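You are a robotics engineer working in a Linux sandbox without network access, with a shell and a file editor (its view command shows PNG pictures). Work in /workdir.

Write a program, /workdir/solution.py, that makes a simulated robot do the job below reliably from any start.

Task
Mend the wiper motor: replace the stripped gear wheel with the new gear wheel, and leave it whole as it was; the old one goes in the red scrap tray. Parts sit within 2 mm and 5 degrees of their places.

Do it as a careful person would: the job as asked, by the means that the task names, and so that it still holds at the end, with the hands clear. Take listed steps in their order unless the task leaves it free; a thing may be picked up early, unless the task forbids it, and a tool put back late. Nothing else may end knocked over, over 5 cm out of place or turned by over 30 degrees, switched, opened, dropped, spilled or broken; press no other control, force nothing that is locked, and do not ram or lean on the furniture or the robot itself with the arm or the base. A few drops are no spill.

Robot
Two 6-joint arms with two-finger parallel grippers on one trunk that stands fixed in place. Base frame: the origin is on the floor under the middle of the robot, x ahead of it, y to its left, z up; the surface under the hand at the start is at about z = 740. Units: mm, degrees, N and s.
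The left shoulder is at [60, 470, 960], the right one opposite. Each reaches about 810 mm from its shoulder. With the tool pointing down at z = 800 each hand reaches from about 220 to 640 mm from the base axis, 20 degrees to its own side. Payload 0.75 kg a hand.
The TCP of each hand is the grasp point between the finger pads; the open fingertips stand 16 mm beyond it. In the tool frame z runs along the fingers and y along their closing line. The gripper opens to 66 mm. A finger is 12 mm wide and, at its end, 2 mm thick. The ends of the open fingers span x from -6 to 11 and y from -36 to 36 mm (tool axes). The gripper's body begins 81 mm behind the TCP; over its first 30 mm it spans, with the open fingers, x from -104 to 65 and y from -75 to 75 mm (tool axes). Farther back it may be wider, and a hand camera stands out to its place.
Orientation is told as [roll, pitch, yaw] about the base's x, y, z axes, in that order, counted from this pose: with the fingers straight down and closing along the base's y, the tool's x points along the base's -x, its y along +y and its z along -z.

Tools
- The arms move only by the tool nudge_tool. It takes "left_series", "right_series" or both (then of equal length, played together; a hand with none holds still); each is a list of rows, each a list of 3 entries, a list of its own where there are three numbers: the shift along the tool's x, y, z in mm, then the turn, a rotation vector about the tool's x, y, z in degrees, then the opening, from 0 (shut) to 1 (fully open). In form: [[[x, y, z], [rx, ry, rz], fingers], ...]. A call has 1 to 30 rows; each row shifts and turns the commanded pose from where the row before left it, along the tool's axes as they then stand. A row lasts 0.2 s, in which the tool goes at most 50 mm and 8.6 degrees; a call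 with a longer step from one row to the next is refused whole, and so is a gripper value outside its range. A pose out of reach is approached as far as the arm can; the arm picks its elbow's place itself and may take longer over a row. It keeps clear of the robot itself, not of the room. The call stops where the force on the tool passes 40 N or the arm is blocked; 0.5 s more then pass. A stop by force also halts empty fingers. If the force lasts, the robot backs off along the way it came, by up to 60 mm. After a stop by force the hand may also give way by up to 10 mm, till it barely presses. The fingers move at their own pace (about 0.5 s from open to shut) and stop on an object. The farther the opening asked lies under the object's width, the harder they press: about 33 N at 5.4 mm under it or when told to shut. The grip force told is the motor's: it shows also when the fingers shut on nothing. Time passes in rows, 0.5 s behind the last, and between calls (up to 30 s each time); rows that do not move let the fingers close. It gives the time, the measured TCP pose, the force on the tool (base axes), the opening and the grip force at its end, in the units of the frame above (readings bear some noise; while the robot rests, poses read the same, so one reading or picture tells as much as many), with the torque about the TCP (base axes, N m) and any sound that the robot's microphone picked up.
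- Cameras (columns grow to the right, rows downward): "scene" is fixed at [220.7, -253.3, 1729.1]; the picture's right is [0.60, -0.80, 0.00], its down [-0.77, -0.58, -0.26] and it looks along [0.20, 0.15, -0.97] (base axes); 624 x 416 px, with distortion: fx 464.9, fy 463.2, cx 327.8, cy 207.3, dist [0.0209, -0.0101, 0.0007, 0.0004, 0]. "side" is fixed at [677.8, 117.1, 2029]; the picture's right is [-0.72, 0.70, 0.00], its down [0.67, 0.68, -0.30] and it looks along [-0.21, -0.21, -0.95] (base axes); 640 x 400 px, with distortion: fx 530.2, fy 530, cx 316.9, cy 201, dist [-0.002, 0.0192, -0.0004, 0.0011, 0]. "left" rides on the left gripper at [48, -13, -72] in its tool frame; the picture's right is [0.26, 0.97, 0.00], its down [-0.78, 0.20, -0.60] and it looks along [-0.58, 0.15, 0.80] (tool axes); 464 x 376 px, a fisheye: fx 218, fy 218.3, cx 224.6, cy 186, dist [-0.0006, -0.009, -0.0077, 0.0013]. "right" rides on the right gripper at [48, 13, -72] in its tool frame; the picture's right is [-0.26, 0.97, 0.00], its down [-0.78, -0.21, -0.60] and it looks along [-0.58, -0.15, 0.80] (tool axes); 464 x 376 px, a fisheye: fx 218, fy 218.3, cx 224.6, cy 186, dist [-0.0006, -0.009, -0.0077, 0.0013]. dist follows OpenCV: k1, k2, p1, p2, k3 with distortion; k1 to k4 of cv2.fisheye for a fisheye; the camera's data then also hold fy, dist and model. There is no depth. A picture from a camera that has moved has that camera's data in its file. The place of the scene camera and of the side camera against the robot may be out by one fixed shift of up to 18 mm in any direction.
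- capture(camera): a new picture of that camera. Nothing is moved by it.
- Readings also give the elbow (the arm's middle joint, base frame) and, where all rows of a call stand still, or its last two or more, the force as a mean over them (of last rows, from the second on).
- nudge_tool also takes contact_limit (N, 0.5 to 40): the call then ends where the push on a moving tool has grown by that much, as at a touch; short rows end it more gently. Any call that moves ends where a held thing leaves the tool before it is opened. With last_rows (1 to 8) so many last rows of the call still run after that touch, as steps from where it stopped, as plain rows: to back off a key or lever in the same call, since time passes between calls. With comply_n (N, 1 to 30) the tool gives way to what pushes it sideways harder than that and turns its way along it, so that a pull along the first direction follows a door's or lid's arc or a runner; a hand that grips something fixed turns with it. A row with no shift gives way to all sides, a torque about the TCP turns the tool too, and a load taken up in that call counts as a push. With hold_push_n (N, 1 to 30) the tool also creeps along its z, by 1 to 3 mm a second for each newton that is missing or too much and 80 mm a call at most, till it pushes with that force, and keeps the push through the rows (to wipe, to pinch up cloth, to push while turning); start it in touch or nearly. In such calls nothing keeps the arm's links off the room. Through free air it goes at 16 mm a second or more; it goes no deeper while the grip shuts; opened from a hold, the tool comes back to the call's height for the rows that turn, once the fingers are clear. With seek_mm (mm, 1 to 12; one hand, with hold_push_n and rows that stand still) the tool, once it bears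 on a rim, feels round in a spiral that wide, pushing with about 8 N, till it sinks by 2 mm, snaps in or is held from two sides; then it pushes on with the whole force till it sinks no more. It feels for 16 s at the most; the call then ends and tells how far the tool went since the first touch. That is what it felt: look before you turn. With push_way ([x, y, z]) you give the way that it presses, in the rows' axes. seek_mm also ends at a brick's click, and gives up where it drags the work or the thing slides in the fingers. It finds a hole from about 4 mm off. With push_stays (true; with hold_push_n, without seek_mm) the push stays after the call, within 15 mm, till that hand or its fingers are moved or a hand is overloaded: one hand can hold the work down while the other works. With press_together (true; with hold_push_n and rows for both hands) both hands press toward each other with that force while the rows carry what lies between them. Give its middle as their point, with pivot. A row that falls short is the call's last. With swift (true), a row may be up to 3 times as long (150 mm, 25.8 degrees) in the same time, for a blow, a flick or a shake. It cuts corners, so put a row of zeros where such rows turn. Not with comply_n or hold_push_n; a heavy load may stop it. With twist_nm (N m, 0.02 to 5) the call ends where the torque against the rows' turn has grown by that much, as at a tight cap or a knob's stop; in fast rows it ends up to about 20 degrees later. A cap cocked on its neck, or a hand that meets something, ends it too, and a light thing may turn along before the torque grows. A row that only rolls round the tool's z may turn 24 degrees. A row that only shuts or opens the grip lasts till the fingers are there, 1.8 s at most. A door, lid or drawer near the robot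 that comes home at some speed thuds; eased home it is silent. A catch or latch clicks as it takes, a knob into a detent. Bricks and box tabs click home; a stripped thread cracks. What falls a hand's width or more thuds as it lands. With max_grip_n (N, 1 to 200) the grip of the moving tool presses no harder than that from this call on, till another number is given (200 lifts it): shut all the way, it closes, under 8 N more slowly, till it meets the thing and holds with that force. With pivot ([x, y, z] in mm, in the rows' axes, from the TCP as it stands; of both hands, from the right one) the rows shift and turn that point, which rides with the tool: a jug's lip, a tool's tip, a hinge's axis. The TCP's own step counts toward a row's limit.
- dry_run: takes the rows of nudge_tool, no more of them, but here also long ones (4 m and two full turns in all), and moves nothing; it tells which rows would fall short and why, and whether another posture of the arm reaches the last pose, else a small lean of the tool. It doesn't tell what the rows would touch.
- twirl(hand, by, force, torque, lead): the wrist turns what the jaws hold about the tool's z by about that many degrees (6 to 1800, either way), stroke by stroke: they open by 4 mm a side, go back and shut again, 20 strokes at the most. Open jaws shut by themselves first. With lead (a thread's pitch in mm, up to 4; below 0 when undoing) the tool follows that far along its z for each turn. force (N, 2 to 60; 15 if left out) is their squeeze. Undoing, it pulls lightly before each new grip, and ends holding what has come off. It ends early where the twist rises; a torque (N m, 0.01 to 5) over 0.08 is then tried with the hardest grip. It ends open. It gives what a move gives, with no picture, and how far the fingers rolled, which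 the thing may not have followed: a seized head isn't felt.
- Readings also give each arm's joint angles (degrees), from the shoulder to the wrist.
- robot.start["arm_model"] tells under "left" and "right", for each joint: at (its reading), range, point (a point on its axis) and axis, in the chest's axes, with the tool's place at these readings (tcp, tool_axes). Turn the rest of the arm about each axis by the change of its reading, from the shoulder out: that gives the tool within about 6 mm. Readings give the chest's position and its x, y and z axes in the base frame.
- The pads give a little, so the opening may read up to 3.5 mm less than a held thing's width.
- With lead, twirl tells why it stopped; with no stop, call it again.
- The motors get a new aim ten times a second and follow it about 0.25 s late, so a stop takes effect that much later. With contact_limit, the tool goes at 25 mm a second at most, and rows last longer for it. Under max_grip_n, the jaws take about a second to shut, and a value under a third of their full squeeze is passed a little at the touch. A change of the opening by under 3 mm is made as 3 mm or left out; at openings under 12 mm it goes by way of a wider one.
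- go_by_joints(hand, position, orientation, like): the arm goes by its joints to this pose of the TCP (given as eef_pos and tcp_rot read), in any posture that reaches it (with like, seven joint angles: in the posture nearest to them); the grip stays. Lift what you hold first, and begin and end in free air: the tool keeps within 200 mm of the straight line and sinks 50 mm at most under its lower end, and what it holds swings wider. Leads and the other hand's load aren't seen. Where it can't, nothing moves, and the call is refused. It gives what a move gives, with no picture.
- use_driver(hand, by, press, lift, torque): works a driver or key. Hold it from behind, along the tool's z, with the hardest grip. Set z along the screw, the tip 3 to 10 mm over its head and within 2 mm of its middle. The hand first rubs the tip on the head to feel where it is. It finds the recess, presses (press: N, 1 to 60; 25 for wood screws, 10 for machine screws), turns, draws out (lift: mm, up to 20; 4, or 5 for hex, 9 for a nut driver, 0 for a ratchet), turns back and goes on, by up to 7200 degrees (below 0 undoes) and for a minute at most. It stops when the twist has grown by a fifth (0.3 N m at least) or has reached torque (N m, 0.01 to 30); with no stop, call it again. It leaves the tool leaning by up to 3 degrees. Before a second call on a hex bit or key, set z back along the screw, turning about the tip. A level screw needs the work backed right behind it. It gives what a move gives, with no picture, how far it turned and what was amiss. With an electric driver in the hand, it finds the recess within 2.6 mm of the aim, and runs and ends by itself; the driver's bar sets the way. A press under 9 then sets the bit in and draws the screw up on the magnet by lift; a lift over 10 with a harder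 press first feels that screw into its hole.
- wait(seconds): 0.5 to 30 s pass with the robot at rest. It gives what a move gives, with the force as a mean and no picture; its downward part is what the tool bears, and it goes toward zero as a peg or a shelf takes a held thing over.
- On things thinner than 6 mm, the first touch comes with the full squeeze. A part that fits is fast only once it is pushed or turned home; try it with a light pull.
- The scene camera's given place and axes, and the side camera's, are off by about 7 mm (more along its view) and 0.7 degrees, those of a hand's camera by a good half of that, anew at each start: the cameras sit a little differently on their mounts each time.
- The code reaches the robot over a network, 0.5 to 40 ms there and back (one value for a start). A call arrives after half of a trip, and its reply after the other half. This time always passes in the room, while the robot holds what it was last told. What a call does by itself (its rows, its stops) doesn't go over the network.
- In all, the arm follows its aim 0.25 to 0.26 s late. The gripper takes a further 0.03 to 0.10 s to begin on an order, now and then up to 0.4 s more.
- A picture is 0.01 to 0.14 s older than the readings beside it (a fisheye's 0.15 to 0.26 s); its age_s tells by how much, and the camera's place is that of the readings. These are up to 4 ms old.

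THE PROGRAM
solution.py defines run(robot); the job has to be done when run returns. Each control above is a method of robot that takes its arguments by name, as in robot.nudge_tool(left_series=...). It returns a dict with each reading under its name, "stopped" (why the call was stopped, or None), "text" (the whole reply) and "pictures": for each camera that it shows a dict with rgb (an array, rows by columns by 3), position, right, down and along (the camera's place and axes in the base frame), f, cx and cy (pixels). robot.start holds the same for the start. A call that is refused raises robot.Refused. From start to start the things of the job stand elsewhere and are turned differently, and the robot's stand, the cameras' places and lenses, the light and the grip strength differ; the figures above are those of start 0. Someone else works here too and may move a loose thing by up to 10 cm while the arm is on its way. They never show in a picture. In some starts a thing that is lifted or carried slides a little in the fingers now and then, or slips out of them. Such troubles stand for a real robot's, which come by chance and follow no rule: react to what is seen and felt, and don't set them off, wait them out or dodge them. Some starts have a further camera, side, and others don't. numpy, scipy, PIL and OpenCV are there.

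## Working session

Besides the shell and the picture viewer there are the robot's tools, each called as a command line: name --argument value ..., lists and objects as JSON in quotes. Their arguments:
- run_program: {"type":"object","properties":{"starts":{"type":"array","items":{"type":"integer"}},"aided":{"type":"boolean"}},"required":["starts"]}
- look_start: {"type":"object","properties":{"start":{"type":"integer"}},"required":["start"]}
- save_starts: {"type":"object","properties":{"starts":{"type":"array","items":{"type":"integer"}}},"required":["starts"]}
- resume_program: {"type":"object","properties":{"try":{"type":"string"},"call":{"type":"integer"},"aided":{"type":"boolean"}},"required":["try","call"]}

Start 0 reads:
time: 0.0
left_eef_pos: [289.4, 21.9, 1053.6]
left_tcp_rot: [0.7, 0.4, 0.0]
left_contact_force: [-0.2, -0.3, 1.0]
left_wrist_torque: [0.01, 0.03, 0.03]
left_finger_gap: 65.9
left_finger_force: 0.1
left_joint angles: [62.9, 33.8, 0.0, 41.2, 0.0, 105.8, 62.8]
left_elbow: [159.0, 277.1, 1175.9]
right_eef_pos: [366.6, -320.2, 1028.6]
right_tcp_rot: [-0.1, 0.5, 0.1]
right_contact_force: [-0.1, -1.4, 0.2]
right_wrist_torque: [-0.02, 0.0, 0.02]
right_finger_gap: 65.9
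right_finger_force: 0.0
right_joint angles: [26.0, -2.7, 0.0, 99.3, 0.2, 84.0, 25.8]
right_elbow: [101.2, -450.0, 1262.0]
chest position: [-0.1, 0.0, 960.0]
chest axes: [[1.0, 0.0, 0.0], [0.0, 1.0, 0.0], [0.0, 0.0, 1.0]]
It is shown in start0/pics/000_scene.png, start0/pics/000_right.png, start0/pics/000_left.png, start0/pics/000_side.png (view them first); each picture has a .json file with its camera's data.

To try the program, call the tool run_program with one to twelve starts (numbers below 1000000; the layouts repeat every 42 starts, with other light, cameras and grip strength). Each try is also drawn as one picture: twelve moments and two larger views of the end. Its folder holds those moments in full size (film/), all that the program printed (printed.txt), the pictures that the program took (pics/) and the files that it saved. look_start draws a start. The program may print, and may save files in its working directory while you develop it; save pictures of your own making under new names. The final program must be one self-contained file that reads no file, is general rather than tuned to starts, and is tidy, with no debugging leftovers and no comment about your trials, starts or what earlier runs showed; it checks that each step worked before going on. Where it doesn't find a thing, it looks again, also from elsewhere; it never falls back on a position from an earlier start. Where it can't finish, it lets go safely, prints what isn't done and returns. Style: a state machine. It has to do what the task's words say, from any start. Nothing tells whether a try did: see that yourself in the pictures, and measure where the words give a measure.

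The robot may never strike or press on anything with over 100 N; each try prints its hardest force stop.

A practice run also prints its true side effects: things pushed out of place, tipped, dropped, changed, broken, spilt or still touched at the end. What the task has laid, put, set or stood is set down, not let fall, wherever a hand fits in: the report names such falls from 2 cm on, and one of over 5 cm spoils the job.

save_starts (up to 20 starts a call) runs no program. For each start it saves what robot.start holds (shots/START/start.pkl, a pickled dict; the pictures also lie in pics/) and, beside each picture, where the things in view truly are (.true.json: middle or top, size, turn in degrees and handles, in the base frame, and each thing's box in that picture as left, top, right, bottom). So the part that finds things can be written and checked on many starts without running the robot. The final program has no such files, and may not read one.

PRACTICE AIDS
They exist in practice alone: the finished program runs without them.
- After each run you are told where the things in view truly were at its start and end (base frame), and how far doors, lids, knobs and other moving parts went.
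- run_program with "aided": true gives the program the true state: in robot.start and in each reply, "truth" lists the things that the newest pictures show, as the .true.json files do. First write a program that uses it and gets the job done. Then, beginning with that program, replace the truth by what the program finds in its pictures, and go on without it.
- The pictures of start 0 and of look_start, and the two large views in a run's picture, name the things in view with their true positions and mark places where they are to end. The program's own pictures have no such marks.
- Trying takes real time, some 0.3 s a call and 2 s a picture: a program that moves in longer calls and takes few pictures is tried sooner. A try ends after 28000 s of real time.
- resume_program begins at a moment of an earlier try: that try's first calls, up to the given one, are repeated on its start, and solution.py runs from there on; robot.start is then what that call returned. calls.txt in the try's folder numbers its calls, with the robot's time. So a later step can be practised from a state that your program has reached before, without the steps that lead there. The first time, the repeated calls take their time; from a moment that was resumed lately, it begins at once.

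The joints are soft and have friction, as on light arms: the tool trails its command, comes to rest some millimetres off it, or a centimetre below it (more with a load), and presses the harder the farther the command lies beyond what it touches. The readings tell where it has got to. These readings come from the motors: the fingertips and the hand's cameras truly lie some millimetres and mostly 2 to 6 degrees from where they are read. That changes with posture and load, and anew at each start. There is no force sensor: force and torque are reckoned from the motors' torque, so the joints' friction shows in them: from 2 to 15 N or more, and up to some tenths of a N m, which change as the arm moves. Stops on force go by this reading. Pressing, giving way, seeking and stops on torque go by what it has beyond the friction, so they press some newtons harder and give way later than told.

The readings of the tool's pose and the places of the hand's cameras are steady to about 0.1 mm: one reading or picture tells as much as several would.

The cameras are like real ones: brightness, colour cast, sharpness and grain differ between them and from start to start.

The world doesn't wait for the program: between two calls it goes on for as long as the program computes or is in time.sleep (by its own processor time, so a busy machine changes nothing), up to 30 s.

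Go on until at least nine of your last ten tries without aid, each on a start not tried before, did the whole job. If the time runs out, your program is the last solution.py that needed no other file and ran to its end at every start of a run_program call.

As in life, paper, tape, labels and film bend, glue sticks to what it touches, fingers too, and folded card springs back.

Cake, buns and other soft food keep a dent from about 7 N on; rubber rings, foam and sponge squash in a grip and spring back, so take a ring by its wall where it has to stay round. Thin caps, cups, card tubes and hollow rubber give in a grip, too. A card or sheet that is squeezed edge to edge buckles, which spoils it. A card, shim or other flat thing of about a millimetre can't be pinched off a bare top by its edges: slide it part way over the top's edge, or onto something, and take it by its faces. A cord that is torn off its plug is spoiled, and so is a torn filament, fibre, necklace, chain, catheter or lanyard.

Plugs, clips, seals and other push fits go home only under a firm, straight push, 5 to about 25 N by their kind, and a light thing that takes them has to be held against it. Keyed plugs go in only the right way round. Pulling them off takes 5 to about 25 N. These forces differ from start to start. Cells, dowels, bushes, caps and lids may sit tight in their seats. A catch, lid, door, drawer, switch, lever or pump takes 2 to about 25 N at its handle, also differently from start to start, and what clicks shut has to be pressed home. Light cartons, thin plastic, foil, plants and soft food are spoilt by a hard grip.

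```bash
cd /workdir; ls -laR . | head -50; for f in start0/pics/*.json; do echo $f; cat $f; echo; done; nproc; python3 -V
```

```text
.:
total 16
drwxr-xr-x  4 agent agent 4096 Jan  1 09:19 .
drwxr-xr-x 22 root  root  4096 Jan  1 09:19 ..
drwxr-xr-x  2 agent agent 4096 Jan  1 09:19 pics
drwxr-xr-x  3 agent agent 4096 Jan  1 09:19 start0

./pics:
total 8
drwxr-xr-x 2 agent agent 4096 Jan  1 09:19 .
drwxr-xr-x 4 agent agent 4096 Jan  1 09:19 ..

./start0:
total 12
drwxr-xr-x 3 agent agent 4096 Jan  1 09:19 .
drwxr-xr-x 4 agent agent 4096 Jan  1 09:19 ..
drwxr-xr-x 2 agent agent 4096 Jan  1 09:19 pics

./start0/pics:
total 1248
drwxr-xr-x 2 agent agent   4096 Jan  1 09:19 .
drwxr-xr-x 3 agent agent   4096 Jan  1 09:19 ..
-rw-r--r-- 1 agent agent    270 Jan  1  1970 000_left.json
-rw-r--r-- 1 agent agent 245956 Jan  1  1970 000_left.png
-rw-r--r-- 1 agent agent    276 Jan  1  1970 000_right.json
-rw-r--r-- 1 agent agent 211717 Jan  1  1970 000_right.png
-rw-r--r-- 1 agent agent    274 Jan  1  1970 000_scene.json
-rw-r--r-- 1 agent agent 372836 Jan  1  1970 000_scene.png
-rw-r--r-- 1 agent agent    274 Jan  1  1970 000_side.json
-rw-r--r-- 1 agent agent 411902 Jan  1  1970 000_side.png
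start0/pics/000_left.json
{"position": [241.7, 6.8, 1125.9], "right": [-0.2555, 0.9667, 0.0139], "down": [0.7795, 0.1974, 0.5945], "along": [0.5719, 0.1627, -0.804], "f": 218.0, "cx": 224.6, "cy": 186.0, "fy": 218.3, "dist": [-0.0006, -0.009, -0.0077, 0.0013], "model": "fisheye", "age_s": 0.178}
start0/pics/000_right.json
{"position": [318.2, -306.7, 1100.8], "right": [0.2542, 0.9672, -0.0044], "down": [0.7815, -0.2027, 0.5901], "along": [0.5697, -0.1534, -0.8074], "f": 218.0, "cx": 224.6, "cy": 186.0, "fy": 218.3, "dist": [-0.0006, -0.009, -0.0077, 0.0013], "model": "fisheye", "age_s": 0.218}
start0/pics/000_scene.json
{"position": [220.7, -253.3, 1729.1], "right": [0.5991, -0.8007, 0.0], "down": [-0.774, -0.5792, -0.2558], "along": [0.2048, 0.1532, -0.9667], "f": 464.9, "cx": 327.8, "cy": 207.3, "fy": 463.2, "dist": [0.0209, -0.0101, 0.0007, 0.0004, 0], "model": "radial", "age_s": 0.022}
start0/pics/000_side.json
{"position": [677.8, 117.1, 2029.0], "right": [-0.7155, 0.6987, 0.0], "down": [0.6671, 0.6831, -0.2972], "along": [-0.2077, -0.2126, -0.9548], "f": 530.2, "cx": 316.9, "cy": 201.0, "fy": 530.0, "dist": [-0.002, 0.0192, -0.0004, 0.0011, 0], "model": "radial", "age_s": 0.047}
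2
Python 3.13.15
```

View /workdir/start0/pics/000_scene.png

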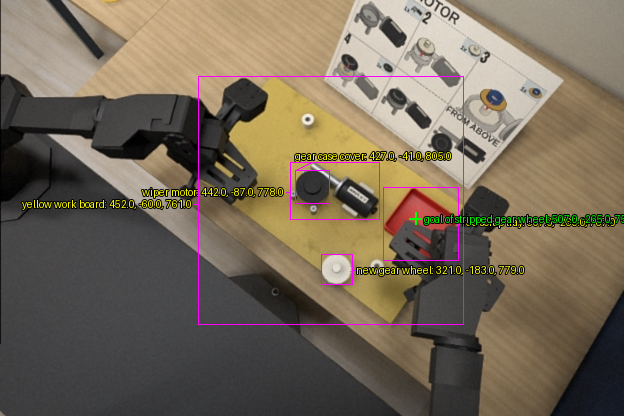

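View /workdir/start0/pics/000_right.png

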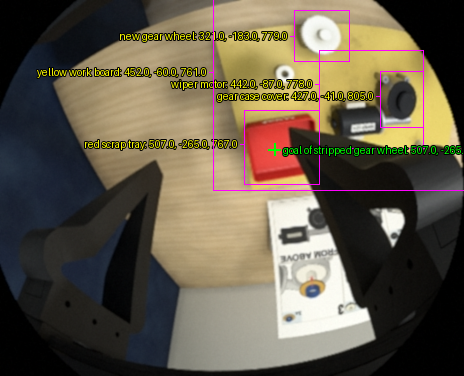

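View /workdir/start0/pics/000_left.png

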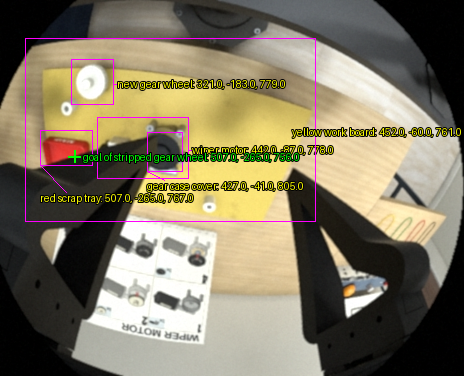

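View /workdir/start0/pics/000_side.png

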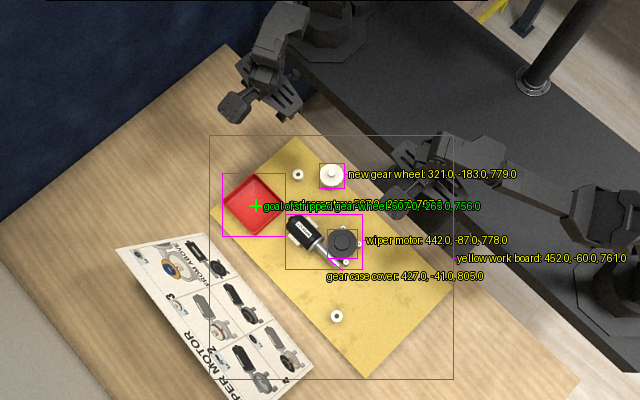

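save_starts --starts '[0,1,2,3,4,5,6,7,8,9,10,11,12,13,14,15,16,17,18,19]'

```text
shots/0: start.pkl, pics/000_scene.true.json, pics/000_right.true.json, pics/000_left.true.json, pics/000_side.true.json
shots/1: start.pkl, pics/000_scene.true.json, pics/000_right.true.json, pics/000_left.true.json, pics/000_side.true.json
shots/2: start.pkl, pics/000_scene.true.json, pics/000_right.true.json, pics/000_left.true.json, pics/000_side.true.json
shots/3: start.pkl, pics/000_scene.true.json, pics/000_right.true.json, pics/000_left.true.json, pics/000_side.true.json
shots/4: start.pkl, pics/000_scene.true.json, pics/000_right.true.json, pics/000_left.true.json, pics/000_side.true.json
shots/5: start.pkl, pics/000_scene.true.json, pics/000_right.true.json, pics/000_left.true.json, pics/000_side.true.json
shots/6: start.pkl, pics/000_scene.true.json, pics/000_right.true.json, pics/000_left.true.json, pics/000_side.true.json
shots/7: start.pkl, pics/000_scene.true.json, pics/000_right.true.json, pics/000_left.true.json, pics/000_side.true.json
shots/8: start.pkl, pics/000_scene.true.json, pics/000_right.true.json, pics/000_left.true.json, pics/000_side.true.json
shots/9: start.pkl, pics/000_scene.true.json, pics/000_right.true.json, pics/000_left.true.json, pics/000_side.true.json
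shots/10: start.pkl, pics/000_scene.true.json, pics/000_right.true.json, pics/000_left.true.json, pics/000_side.true.json
shots/11: start.pkl, pics/000_scene.true.json, pics/000_right.true.json, pics/000_left.true.json, pics/000_side.true.json
shots/12: start.pkl, pics/000_scene.true.json, pics/000_right.true.json, pics/000_left.true.json, pics/000_side.true.json
shots/13: start.pkl, pics/000_scene.true.json, pics/000_right.true.json, pics/000_left.true.json, pics/000_side.true.json
shots/14: start.pkl, pics/000_scene.true.json, pics/000_right.true.json, pics/000_left.true.json, pics/000_side.true.json
shots/15: start.pkl, pics/000_scene.true.json, pics/000_right.true.json, pics/000_left.true.json, pics/000_side.true.json
shots/16: start.pkl, pics/000_scene.true.json, pics/000_right.true.json, pics/000_left.true.json, pics/000_side.true.json
shots/17: start.pkl, pics/000_scene.true.json, pics/000_right.true.json, pics/000_left.true.json, pics/000_side.true.json
shots/18: start.pkl, pics/000_scene.true.json, pics/000_right.true.json, pics/000_left.true.json, pics/000_side.true.json
shots/19: start.pkl, pics/000_scene.true.json, pics/000_right.true.json, pics/000_left.true.json, pics/000_side.true.json
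```

```bash
cd /workdir; ls -R shots | head -40; cat shots/0/pics/*scene*.true.json; python3 -c "
import pickle
d=pickle.load(open('shots/0/start.pkl','rb'))
for k,v in d.items():
    if k!='pictures': print(k,':',v)
print({k:list(v.keys()) for k,v in d['pictures'].items()})
"; pip list 2>/dev/null
```

```text
shots:
0
1
10
11
12
13
14
15
16
17
18
19
2
3
4
5
6
7
8
9

shots/0:
pics
start.pkl

shots/0/pics:
000_left.json
000_left.png
000_left.true.json
000_right.json
000_right.png
000_right.true.json
000_scene.json
000_scene.png
000_scene.true.json
000_side.json
000_side.png
000_side.true.json

{"time_s": 0.0, "things": [{"name": "new gear wheel", "centre": [321.0, -183.0, 779.0], "size": [59.0, 59.0, 54.0], "yaw": -94.0, "tilt": 0, "foot_top_z": [752.0, 806.0], "box": [321, 254, 352, 284]}, {"name": "gear case cover", "centre": [427.0, -41.0, 805.0], "size": [72.0, 72.0, 21.0], "yaw": -90.0, "tilt": 1, "foot_top_z": [794.0, 816.0], "box": [295, 170, 329, 203]}, {"name": "scrap", "top": [507.0, -265.0, 756.0], "size": [114.0, 104.0], "yaw": -90.0}, {"name": "red scrap tray", "centre": [507.0, -265.0, 767.0], "size": [120.0, 110.0, 30.0], "yaw": -90.0, "tilt": 0, "foot_top_z": [752.0, 782.0], "box": [383, 187, 458, 260]}, {"name": "wiper motor", "centre": [442.0, -87.0, 778.0], "size": [179.0, 108.0, 53.0], "yaw": -90.0, "tilt": 1, "foot_top_z": [750.0, 806.0], "box": [290, 162, 379, 219]}, {"name": "yellow work board", "centre": [452.0, -60.0, 761.0], "size": [550.0, 300.0, 42.0], "yaw": -90.0, "tilt": 0, "foot_top_z": [740.0, 782.0], "box": [198, 76, 463, 324]}]}stopped : None
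text : time: 0.0
left_eef_pos: [289.4, 21.9, 1053.6]
left_tcp_rot: [0.7, 0.4, 0.0]
left_contact_force: [-0.2, -0.3, 1.0]
left_wrist_torque: [0.01, 0.03, 0.03]
left_finger_gap: 65.9
left_finger_force: 0.1
left_joint angles: [62.9, 33.8, 0.0, 41.2, 0.0, 105.8, 62.8]
left_elbow: [159.0, 277.1, 1175.9]
right_eef_pos: [366.6, -320.2, 1028.6]
right_tcp_rot: [-0.1, 0.5, 0.1]
right_contact_force: [-0.1, -1.4, 0.2]
right_wrist_torque: [-0.02, 0.0, 0.02]
right_finger_gap: 65.9
right_finger_force: 0.0
right_joint angles: [26.0, -2.7, 0.0, 99.3, 0.2, 84.0, 25.8]
right_elbow: [101.2, -450.0, 1262.0]
chest position: [-0.1, 0.0, 960.0]
chest axes: [[1.0, 0.0, 0.0], [0.0, 1.0, 0.0], [0.0, 0.0, 1.0]]
time : 0.0
left_eef_pos : [289.4, 21.9, 1053.6]
left_tcp_rot : [0.7, 0.4, 0.0]
left_contact_force : [-0.2, -0.3, 1.0]
left_wrist_torque : [0.01, 0.03, 0.03]
left_finger_gap : 65.9
left_finger_force : 0.1
left_joint angles : [62.9, 33.8, 0.0, 41.2, 0.0, 105.8, 62.8]
left_elbow : [159.0, 277.1, 1175.9]
right_eef_pos : [366.6, -320.2, 1028.6]
right_tcp_rot : [-0.1, 0.5, 0.1]
right_contact_force : [-0.1, -1.4, 0.2]
right_wrist_torque : [-0.02, 0.0, 0.02]
right_finger_gap : 65.9
right_finger_force : 0.0
right_joint angles : [26.0, -2.7, 0.0, 99.3, 0.2, 84.0, 25.8]
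right_elbow : [101.2, -450.0, 1262.0]
chest position : [-0.1, 0.0, 960.0]
chest axes : [[1.0, 0.0, 0.0], [0.0, 1.0, 0.0], [0.0, 0.0, 1.0]]
arm_model : {'left': {'at': [62.88, 33.83, 0.0, 41.24, 0.02, 105.78, 62.82], 'range': [[-175.0, 175.0], [-104.0, 70.0], [0.0, 0.0], [2.0, 178.0], [-175.0, 175.0], [-105.0, 126.0], [-175.0, 175.0]], 'point': [[60.0, 470.0, -48.0], [60.0, 470.0, 0.0], [60.0, 470.0, 0.0], [158.7, 277.3, 216.0], [246.8, 105.3, 267.6], [290.8, 19.3, 293.4], [290.1, 20.7, 188.6]], 'axis': [[0.0, 0.0, -1.0], [0.8901, 0.4558, 0.0], [0.0, 0.0, 0.0], [0.8901, 0.4558, 0.0], [-0.4404, 0.86, -0.2577], [0.8901, 0.4557, -0.0003], [0.007, -0.013, 0.9999]], 'slides': [False, False, False, False, False, False, False], 'tcp': [289.5, 21.9, 93.6], 'tool_axes': [[-1.0, 0.0004, 0.0062], [0.0005, 0.9999, 0.013], [-0.0062, 0.013, -0.9999]]}, 'right': {'at': [26.0, -2.73, 0.0, 99.29, 0.15, 84.01, 25.83], 'range': [[-175.0, 175.0], [-104.0, 70.0], [0.0, 0.0], [2.0, 178.0], [-175.0, 175.0], [-105.0, 126.0], [-175.0, 175.0]], 'point': [[60.0, -470.0, -48.1], [60.0, -470.0, 0.0], [60.0, -470.0, 0.0], [100.6, -450.2, 302.5], [279.2, -363.1, 279.7], [368.5, -319.6, 268.3], [367.4, -319.8, 163.5]], 'axis': [[0.0, 0.0, 1.0], [-0.4383, 0.8988, 0.0], [0.0, 0.0, 0.0], [-0.4383, 0.8988, 0.0], [0.893, 0.4354, -0.1141], [-0.438, 0.899, 0.0026], [-0.0101, -0.002, -0.9999]], 'slides': [False, False, False, False, False, False, False], 'tcp': [366.5, -320.0, 68.5], 'tool_axes': [[-1.0, -0.0019, 0.0093], [-0.0019, 1.0, -0.002], [-0.0093, -0.002, -1.0]]}}
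{'scene': ['position', 'right', 'down', 'along', 'f', 'cx', 'cy', 'fy', 'dist', 'model', 'age_s', 'rgb'], 'right': ['position', 'right', 'down', 'along', 'f', 'cx', 'cy', 'fy', 'dist', 'model', 'age_s', 'rgb'], 'left': ['position', 'right', 'down', 'along', 'f', 'cx', 'cy', 'fy', 'dist', 'model', 'age_s', 'rgb'], 'side': ['position', 'right', 'down', 'along', 'f', 'cx', 'cy', 'fy', 'dist', 'model', 'age_s', 'rgb']}
```

```bash
cd /workdir; mkdir -p dev; python3 -c "
import pickle, json, numpy as np
from PIL import Image
for s in range(20):
    d=pickle.load(open(f'shots/{s}/start.pkl','rb'))
    print(s, list(d['pictures'].keys()), d['left_eef_pos'], d['right_eef_pos'], d['chest position'], d['pictures']['scene']['position'], d['pictures']['scene']['rgb'].shape, d['arm_model']['left']['point'][1])
    T={}
    for c in d['pictures']:
        for t in json.load(open(f'shots/{s}/pics/000_{c}.true.json'))['things']:
            T[t['name']]=t
    for n,t in T.items():
        print('    ',n,t.get('centre',t.get('top')),t['size'],t['yaw'],t.get('foot_top_z'))
"
python3 -c "
from PIL import Image
im=Image.open('/workdir/shots/0/pics/000_scene.png')
im.crop((310,0,570,200)).resize((1300,1000),Image.LANCZOS).save('/workdir/dev/a.png')
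"; python3 -c "import cv2, scipy, numpy; print(cv2.__version__, scipy.__version__, numpy.__version__)"
```

```text
0 ['scene', 'right', 'left', 'side'] [289.4, 21.9, 1053.6] [366.6, -320.2, 1028.6] [-0.1, 0.0, 960.0] [ 220.7 -253.3 1729.1] (416, 624, 3) [60.0, 470.0, 0.0]
     new gear wheel [321.0, -183.0, 779.0] [59.0, 59.0, 54.0] -94.0 [752.0, 806.0]
     gear case cover [427.0, -41.0, 805.0] [72.0, 72.0, 21.0] -90.0 [794.0, 816.0]
     scrap [507.0, -265.0, 756.0] [114.0, 104.0] -90.0 None
     red scrap tray [507.0, -265.0, 767.0] [120.0, 110.0, 30.0] -90.0 [752.0, 782.0]
     wiper motor [442.0, -87.0, 778.0] [179.0, 108.0, 53.0] -90.0 [750.0, 806.0]
     yellow work board [452.0, -60.0, 761.0] [550.0, 300.0, 42.0] -90.0 [740.0, 782.0]
1 ['scene', 'right', 'left', 'side'] [347.8, 66.1, 983.6] [355.6, -220.2, 1054.2] [-0.0, -0.2, 960.0] [ 334.4  719.5 1202.5] (416, 624, 3) [60.0, 470.0, 0.0]
     new gear wheel [336.0, -230.0, 779.0] [59.0, 59.0, 54.0] 155.0 [752.0, 806.0]
     gear case cover [377.0, 9.0, 805.0] [72.0, 72.0, 21.0] -90.0 [794.0, 816.0]
     scrap [457.0, -215.0, 756.0] [114.0, 104.0] -90.0 None
     wiper motor [392.0, -37.0, 778.0] [179.0, 108.0, 53.0] -90.0 [750.0, 806.0]
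     yellow work board [402.0, -10.0, 761.0] [550.0, 300.0, 42.0] -90.0 [740.0, 782.0]
     red scrap tray [457.0, -215.0, 767.0] [120.0, 110.0, 30.0] -90.0 [752.0, 782.0]
     wiper motor leaflet [723.0, 11.0, 873.0] [420.0, 193.0, 265.0] -97.0 [740.0, 1005.0]
2 ['scene', 'right', 'left', 'side'] [350.4, 53.2, 1011.8] [352.7, -270.2, 1080.2] [0.3, 0.1, 960.0] [-195.1  372.8 1132.4] (416, 624, 3) [60.0, 470.0, 0.0]
     new gear wheel [330.0, -309.0, 779.0] [59.0, 59.0, 54.0] -136.0 [752.0, 806.0]
     gear case cover [427.0, -41.0, 805.0] [72.0, 72.0, 21.0] -90.0 [794.0, 816.0]
     scrap [507.0, -265.0, 756.0] [114.0, 104.0] -90.0 None
     wiper motor [442.0, -87.0, 778.0] [179.0, 108.0, 53.0] -90.0 [750.0, 806.0]
     yellow work board [452.0, -60.0, 761.0] [550.0, 300.0, 42.0] -90.0 [740.0, 782.0]
     red scrap tray [507.0, -265.0, 767.0] [120.0, 110.0, 30.0] -90.0 [752.0, 782.0]
3 ['scene', 'right', 'left', 'side'] [343.8, 83.5, 1013.3] [363.4, -207.2, 1023.6] [0.1, 0.1, 960.1] [ 298.3 -295.8 1733.8] (416, 624, 3) [60.0, 470.0, 0.0]
     new gear wheel [312.0, -53.0, 779.0] [59.0, 59.0, 54.0] 109.0 [752.0, 806.0]
     gear case cover [427.0, 9.0, 805.0] [72.0, 72.0, 21.0] -90.0 [794.0, 816.0]
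     scrap [507.0, -215.0, 756.0] [114.0, 104.0] -90.0 None
     wiper motor [442.0, -37.0, 778.0] [179.0, 108.0, 53.0] -90.0 [750.0, 806.0]
     red scrap tray [507.0, -215.0, 767.0] [120.0, 110.0, 30.0] -90.0 [752.0, 782.0]
     yellow work board [452.0, -10.0, 761.0] [550.0, 300.0, 42.0] -90.0 [740.0, 782.0]
4 ['scene', 'right', 'left', 'side'] [351.3, 45.9, 1030.7] [412.8, -356.6, 1088.9] [-0.0, 0.1, 959.8] [ 171.9 -249.  1703.1] (416, 624, 3) [60.0, 470.0, 0.0]
     new gear wheel [326.0, -181.0, 779.0] [59.0, 59.0, 54.0] -90.0 [752.0, 806.0]
     gear case cover [427.0, -41.0, 805.0] [72.0, 72.0, 21.0] -90.0 [794.0, 816.0]
     scrap [507.0, -265.0, 756.0] [114.0, 104.0] -90.0 None
     wiper motor [442.0, -87.0, 778.0] [179.0, 108.0, 53.0] -90.0 [750.0, 806.0]
     yellow work board [452.0, -60.0, 761.0] [550.0, 300.0, 42.0] -90.0 [740.0, 782.0]
     red scrap tray [507.0, -265.0, 767.0] [120.0, 110.0, 30.0] -90.0 [752.0, 782.0]
5 ['scene', 'right', 'left', 'side'] [350.8, 47.1, 982.7] [375.5, -238.6, 1056.8] [0.1, 0.0, 960.0] [ 309.  -281.8 1712.1] (416, 624, 3) [60.0, 470.0, 0.0]
     new gear wheel [330.0, -132.0, 779.0] [59.0, 59.0, 54.0] 21.0 [752.0, 806.0]
     gear case cover [427.0, -41.0, 805.0] [72.0, 72.0, 21.0] -90.0 [794.0, 816.0]
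     scrap [507.0, -265.0, 756.0] [114.0, 104.0] -90.0 None
     wiper motor [442.0, -87.0, 778.0] [179.0, 108.0, 53.0] -90.0 [750.0, 806.0]
     yellow work board [452.0, -60.0, 761.0] [550.0, 300.0, 42.0] -90.0 [740.0, 782.0]
     red scrap tray [507.0, -265.0, 767.0] [120.0, 110.0, 30.0] -90.0 [752.0, 782.0]
6 ['scene', 'right', 'left', 'side'] [353.0, 22.9, 982.7] [322.5, -266.3, 1094.2] [-0.1, -0.0, 959.9] [ 188.9 -166.2 1717.5] (416, 624, 3) [60.0, 470.0, 0.0]
     new gear wheel [323.0, -218.0, 779.0] [59.0, 59.0, 54.0] -143.0 [752.0, 806.0]
     gear case cover [427.0, -41.0, 805.0] [72.0, 72.0, 21.0] -90.0 [794.0, 816.0]
     scrap [507.0, -265.0, 756.0] [114.0, 104.0] -90.0 None
     wiper motor [442.0, -87.0, 778.0] [179.0, 108.0, 53.0] -90.0 [750.0, 806.0]
     yellow work board [452.0, -60.0, 761.0] [550.0, 300.0, 42.0] -90.0 [740.0, 782.0]
     red scrap tray [507.0, -265.0, 767.0] [120.0, 110.0, 30.0] -90.0 [752.0, 782.0]
7 ['scene', 'right', 'left', 'side'] [344.4, 82.3, 982.9] [412.9, -341.9, 1045.5] [-0.1, 0.1, 959.9] [ 184.8 -267.4 1734.5] (416, 624, 3) [60.0, 470.0, 0.0]
     new gear wheel [323.0, -96.0, 779.0] [59.0, 59.0, 54.0] 176.0 [752.0, 806.0]
     gear case cover [427.0, -41.0, 805.0] [72.0, 72.0, 21.0] -90.0 [794.0, 816.0]
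     scrap [507.0, -265.0, 756.0] [114.0, 104.0] -90.0 None
     wiper motor [442.0, -87.0, 778.0] [179.0, 108.0, 53.0] -90.0 [750.0, 806.0]
     yellow work board [452.0, -60.0, 761.0] [550.0, 300.0, 42.0] -90.0 [740.0, 782.0]
     red scrap tray [507.0, -265.0, 767.0] [120.0, 110.0, 30.0] -90.0 [752.0, 782.0]
8 ['scene', 'right', 'left', 'side'] [343.9, 85.3, 1012.4] [350.7, -228.0, 1038.6] [-0.1, 0.0, 959.9] [ 134.8 -105.9 1749.6] (416, 624, 3) [60.0, 470.0, 0.0]
     new gear wheel [319.0, -273.0, 779.0] [59.0, 59.0, 54.0] -21.0 [752.0, 806.0]
     gear case cover [377.0, 9.0, 805.0] [72.0, 72.0, 21.0] -90.0 [794.0, 816.0]
     scrap [457.0, -215.0, 756.0] [114.0, 104.0] -90.0 None
     wiper motor [392.0, -37.0, 778.0] [179.0, 108.0, 53.0] -90.0 [750.0, 806.0]
     yellow work board [402.0, -10.0, 761.0] [550.0, 300.0, 42.0] -90.0 [740.0, 782.0]
     red scrap tray [457.0, -215.0, 767.0] [120.0, 110.0, 30.0] -90.0 [752.0, 782.0]
9 ['scene', 'right', 'left', 'side'] [344.9, 80.3, 983.1] [355.9, -273.7, 1087.1] [-0.1, 0.1, 959.8] [ 128.9 -116.4 1776.1] (416, 624, 3) [60.0, 470.0, 0.0]
     new gear wheel [300.0, -306.0, 761.0] [59.0, 59.0, 54.0] 58.0 [712.0, 810.0]
     gear case cover [377.0, 9.0, 805.0] [72.0, 72.0, 21.0] -90.0 [794.0, 816.0]
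     scrap [457.0, -215.0, 756.0] [114.0, 104.0] -90.0 None
     wiper motor [392.0, -37.0, 778.0] [179.0, 108.0, 53.0] -90.0 [750.0, 806.0]
     yellow work board [402.0, -10.0, 761.0] [550.0, 300.0, 42.0] -90.0 [740.0, 782.0]
     red scrap tray [457.0, -215.0, 767.0] [120.0, 110.0, 30.0] -90.0 [752.0, 782.0]
     wiper motor leaflet [746.0, 47.0, 873.0] [420.0, 193.0, 265.0] -91.0 [740.0, 1005.0]
10 ['scene', 'right', 'left', 'side'] [354.7, -7.1, 982.1] [337.0, -390.0, 1103.7] [0.1, 0.1, 959.9] [  74.7 -300.8 1697.4] (416, 624, 3) [60.0, 470.0, 0.0]
     new gear wheel [263.0, -297.0, 779.0] [59.0, 59.0, 54.0] -158.0 [752.0, 806.0]
     gear case cover [327.0, -41.0, 805.0] [72.0, 72.0, 21.0] -90.0 [794.0, 816.0]
     scrap [407.0, -265.0, 756.0] [114.0, 104.0] -90.0 None
     wiper motor [342.0, -87.0, 778.0] [179.0, 108.0, 53.0] -90.0 [750.0, 806.0]
     yellow work board [352.0, -60.0, 761.0] [550.0, 300.0, 42.0] -90.0 [740.0, 782.0]
     red scrap tray [407.0, -265.0, 767.0] [120.0, 110.0, 30.0] -90.0 [752.0, 782.0]
     wiper motor leaflet [672.0, -105.0, 873.0] [420.0, 193.0, 265.0] -85.0 [740.0, 1005.0]
11 ['scene', 'right', 'left', 'side'] [344.4, 80.1, 983.3] [417.1, -353.8, 1007.3] [0.3, -0.1, 960.1] [ 206.9 -139.5 1752.1] (416, 624, 3) [60.0, 470.0, 0.0]
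     new gear wheel [295.0, -243.0, 779.0] [59.0, 59.0, 54.0] -4.0 [752.0, 806.0]
     gear case cover [377.0, 9.0, 805.0] [72.0, 72.0, 21.0] -90.0 [794.0, 816.0]
     scrap [457.0, -215.0, 756.0] [114.0, 104.0] -90.0 None
     wiper motor [392.0, -37.0, 778.0] [179.0, 108.0, 53.0] -90.0 [750.0, 806.0]
     yellow work board [402.0, -10.0, 761.0] [550.0, 300.0, 42.0] -90.0 [740.0, 782.0]
     red scrap tray [457.0, -215.0, 767.0] [120.0, 110.0, 30.0] -90.0 [752.0, 782.0]
     wiper motor leaflet [698.0, 18.0, 873.0] [420.0, 193.0, 265.0] -85.0 [740.0, 1005.0]
12 ['scene', 'right', 'left', 'side'] [336.7, 109.0, 984.6] [404.5, -328.9, 1084.3] [0.0, 0.1, 960.1] [-183.7  458.1 1131. ] (416, 624, 3) [60.0, 470.0, 0.0]
     new gear wheel [294.0, -198.0, 779.0] [59.0, 59.0, 54.0] -134.0 [752.0, 806.0]
     gear case cover [377.0, 9.0, 805.0] [72.0, 72.0, 21.0] -90.0 [794.0, 816.0]
     scrap [457.0, -215.0, 756.0] [114.0, 104.0] -90.0 None
     wiper motor [392.0, -37.0, 778.0] [179.0, 108.0, 53.0] -90.0 [750.0, 806.0]
     yellow work board [402.0, -10.0, 761.0] [550.0, 300.0, 42.0] -90.0 [740.0, 782.0]
     red scrap tray [457.0, -215.0, 767.0] [120.0, 110.0, 30.0] -90.0 [752.0, 782.0]
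     wiper motor leaflet [732.0, -30.0, 873.0] [420.0, 193.0, 265.0] -83.0 [740.0, 1005.0]
13 ['scene', 'right', 'left', 'side'] [345.9, 72.4, 983.7] [421.0, -397.5, 1009.5] [-0.2, 0.0, 959.9] [ 347.2  692.7 1101.5] (416, 624, 3) [60.0, 470.0, 0.0]
     new gear wheel [322.0, -247.0, 779.0] [59.0, 59.0, 54.0] 16.0 [752.0, 806.0]
     gear case cover [427.0, -41.0, 805.0] [72.0, 72.0, 21.0] -90.0 [794.0, 816.0]
     scrap [507.0, -265.0, 756.0] [114.0, 104.0] -90.0 None
     wiper motor [442.0, -87.0, 778.0] [179.0, 108.0, 53.0] -90.0 [750.0, 806.0]
     yellow work board [452.0, -60.0, 761.0] [550.0, 300.0, 42.0] -90.0 [740.0, 782.0]
     red scrap tray [507.0, -265.0, 767.0] [120.0, 110.0, 30.0] -90.0 [752.0, 782.0]
14 ['scene', 'right', 'left', 'side'] [349.4, 55.7, 983.3] [338.2, -246.7, 1094.5] [0.1, -0.1, 960.0] [ 213.6  715.9 1119.5] (416, 624, 3) [60.0, 470.0, 0.0]
     new gear wheel [308.0, -256.0, 779.0] [59.0, 59.0, 54.0] 150.0 [752.0, 806.0]
     gear case cover [377.0, 9.0, 805.0] [72.0, 72.0, 21.0] -90.0 [794.0, 816.0]
     scrap [457.0, -215.0, 756.0] [114.0, 104.0] -90.0 None
     wiper motor [392.0, -37.0, 778.0] [179.0, 108.0, 53.0] -90.0 [750.0, 806.0]
     yellow work board [402.0, -10.0, 761.0] [550.0, 300.0, 42.0] -90.0 [740.0, 782.0]
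     red scrap tray [457.0, -215.0, 767.0] [120.0, 110.0, 30.0] -90.0 [752.0, 782.0]
     wiper motor leaflet [736.0, -34.0, 873.0] [420.0, 193.0, 265.0] -105.0 [740.0, 1005.0]
15 ['scene', 'right', 'left', 'side'] [278.4, 81.4, 1066.4] [375.7, -184.1, 1018.0] [0.1, 0.0, 960.1] [ 114.3 -179.8 1752.9] (416, 624, 3) [60.0, 470.0, 0.0]
     new gear wheel [228.0, -44.0, 779.0] [59.0, 59.0, 54.0] 161.0 [752.0, 806.0]
     gear case cover [327.0, 9.0, 805.0] [72.0, 72.0, 21.0] -90.0 [794.0, 816.0]
     scrap [407.0, -215.0, 756.0] [114.0, 104.0] -90.0 None
     red scrap tray [407.0, -215.0, 767.0] [120.0, 110.0, 30.0] -90.0 [752.0, 782.0]
     wiper motor [342.0, -37.0, 778.0] [179.0, 108.0, 53.0] -90.0 [750.0, 806.0]
     yellow work board [352.0, -10.0, 761.0] [550.0, 300.0, 42.0] -90.0 [740.0, 782.0]
     wiper motor leaflet [719.0, -24.0, 873.0] [420.0, 193.0, 265.0] -93.0 [740.0, 1005.0]
16 ['scene', 'right', 'left', 'side'] [342.7, 89.5, 1024.0] [346.8, -233.0, 1076.1] [0.1, 0.0, 960.0] [ 114.6 -191.1 1684.6] (416, 624, 3) [60.0, 470.0, 0.0]
     new gear wheel [332.0, -228.0, 779.0] [59.0, 59.0, 54.0] -80.0 [752.0, 806.0]
     gear case cover [377.0, 9.0, 805.0] [72.0, 72.0, 21.0] -90.0 [794.0, 816.0]
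     scrap [457.0, -215.0, 756.0] [114.0, 104.0] -90.0 None
     wiper motor [392.0, -37.0, 778.0] [179.0, 108.0, 53.0] -90.0 [750.0, 806.0]
     yellow work board [402.0, -10.0, 761.0] [550.0, 300.0, 42.0] -90.0 [740.0, 782.0]
     red scrap tray [457.0, -215.0, 767.0] [120.0, 110.0, 30.0] -90.0 [752.0, 782.0]
17 ['scene', 'right', 'left', 'side'] [346.0, 74.8, 983.1] [380.2, -276.3, 1047.0] [-0.0, 0.1, 959.8] [ -59.9 -256.9 2014.7] (416, 624, 3) [60.0, 470.0, 0.0]
     new gear wheel [304.0, -213.0, 779.0] [59.0, 59.0, 54.0] 21.0 [752.0, 806.0]
     gear case cover [377.0, 9.0, 805.0] [72.0, 72.0, 21.0] -90.0 [794.0, 816.0]
     scrap [457.0, -215.0, 756.0] [114.0, 104.0] -90.0 None
     wiper motor [392.0, -37.0, 778.0] [179.0, 108.0, 53.0] -90.0 [750.0, 806.0]
     yellow work board [402.0, -10.0, 761.0] [550.0, 300.0, 42.0] -90.0 [740.0, 782.0]
     red scrap tray [457.0, -215.0, 767.0] [120.0, 110.0, 30.0] -90.0 [752.0, 782.0]
     wiper motor leaflet [735.0, -45.0, 873.0] [420.0, 193.0, 265.0] -92.0 [740.0, 1005.0]
18 ['scene', 'right', 'left', 'side'] [342.1, 88.8, 1027.3] [363.7, -206.7, 1035.6] [-0.1, 0.0, 960.1] [ 244.4 -109.9 1771.5] (416, 624, 3) [60.0, 470.0, 0.0]
     new gear wheel [332.0, -53.0, 779.0] [59.0, 59.0, 54.0] -122.0 [752.0, 806.0]
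     gear case cover [427.0, 9.0, 805.0] [72.0, 72.0, 21.0] -90.0 [794.0, 816.0]
     scrap [353.0, -280.0, 756.0] [114.0, 104.0] -16.0 None
     red scrap tray [353.0, -280.0, 767.0] [120.0, 110.0, 30.0] -16.0 [752.0, 782.0]
     wiper motor [442.0, -37.0, 778.0] [179.0, 108.0, 53.0] -90.0 [750.0, 806.0]
     yellow work board [452.0, -10.0, 761.0] [550.0, 300.0, 42.0] -90.0 [740.0, 782.0]
19 ['scene', 'right', 'left', 'side'] [282.1, 67.7, 1044.4] [322.3, -147.2, 1026.1] [-0.0, 0.0, 959.9] [  11.  -243.8 1999.4] (416, 624, 3) [60.0, 470.0, 0.0]
     new gear wheel [343.0, -75.0, 779.0] [59.0, 59.0, 54.0] 87.0 [752.0, 806.0]
     gear case cover [427.0, 9.0, 805.0] [72.0, 72.0, 21.0] -90.0 [794.0, 816.0]
     scrap [507.0, -215.0, 756.0] [114.0, 104.0] -90.0 None
     wiper motor [442.0, -37.0, 778.0] [179.0, 108.0, 53.0] -90.0 [750.0, 806.0]
     red scrap tray [507.0, -215.0, 767.0] [120.0, 110.0, 30.0] -90.0 [752.0, 782.0]
     yellow work board [452.0, -10.0, 761.0] [550.0, 300.0, 42.0] -90.0 [740.0, 782.0]
4.12.0 1.16.1 2.3.5
```

View /workdir/dev/a.png

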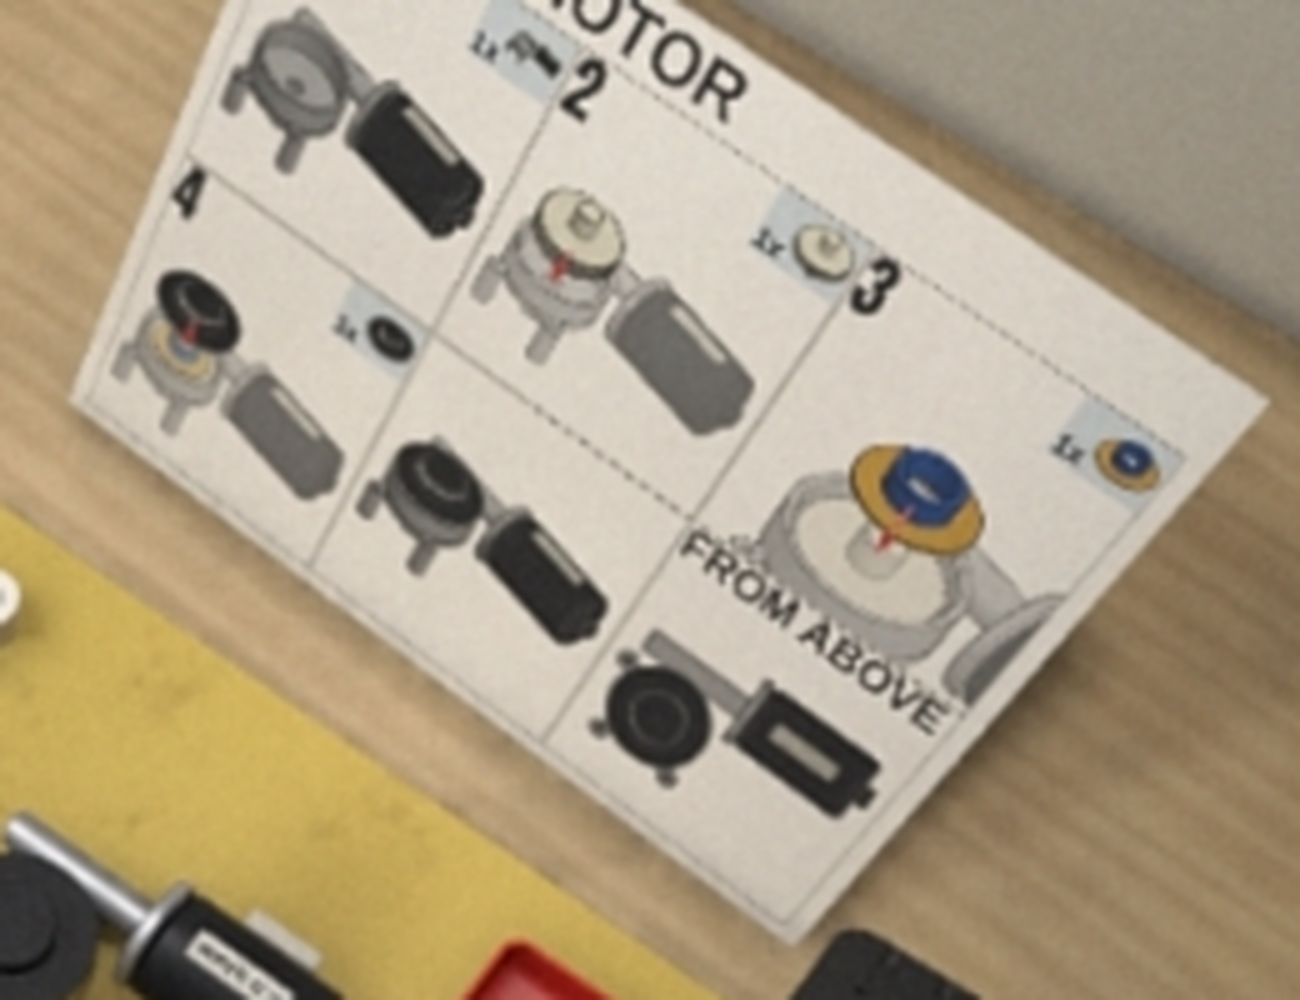

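```bash
cd /workdir; python3 -c "
from PIL import Image
W=Image.new('RGB',(4*480,5*320))
for s in range(20):
    im=Image.open(f'shots/{s}/pics/000_scene.png').resize((480,320))
    W.paste(im,((s%4)*480,(s//4)*320))
W.save('dev/a.png')
W=Image.new('RGB',(4*464,5*376))
for s in range(20):
    im=Image.open(f'shots/{s}/pics/000_right.png')
    W.paste(im,((s%4)*464,(s//4)*376))
W.save('dev/b.png')
"
```

```text
(no output)
```

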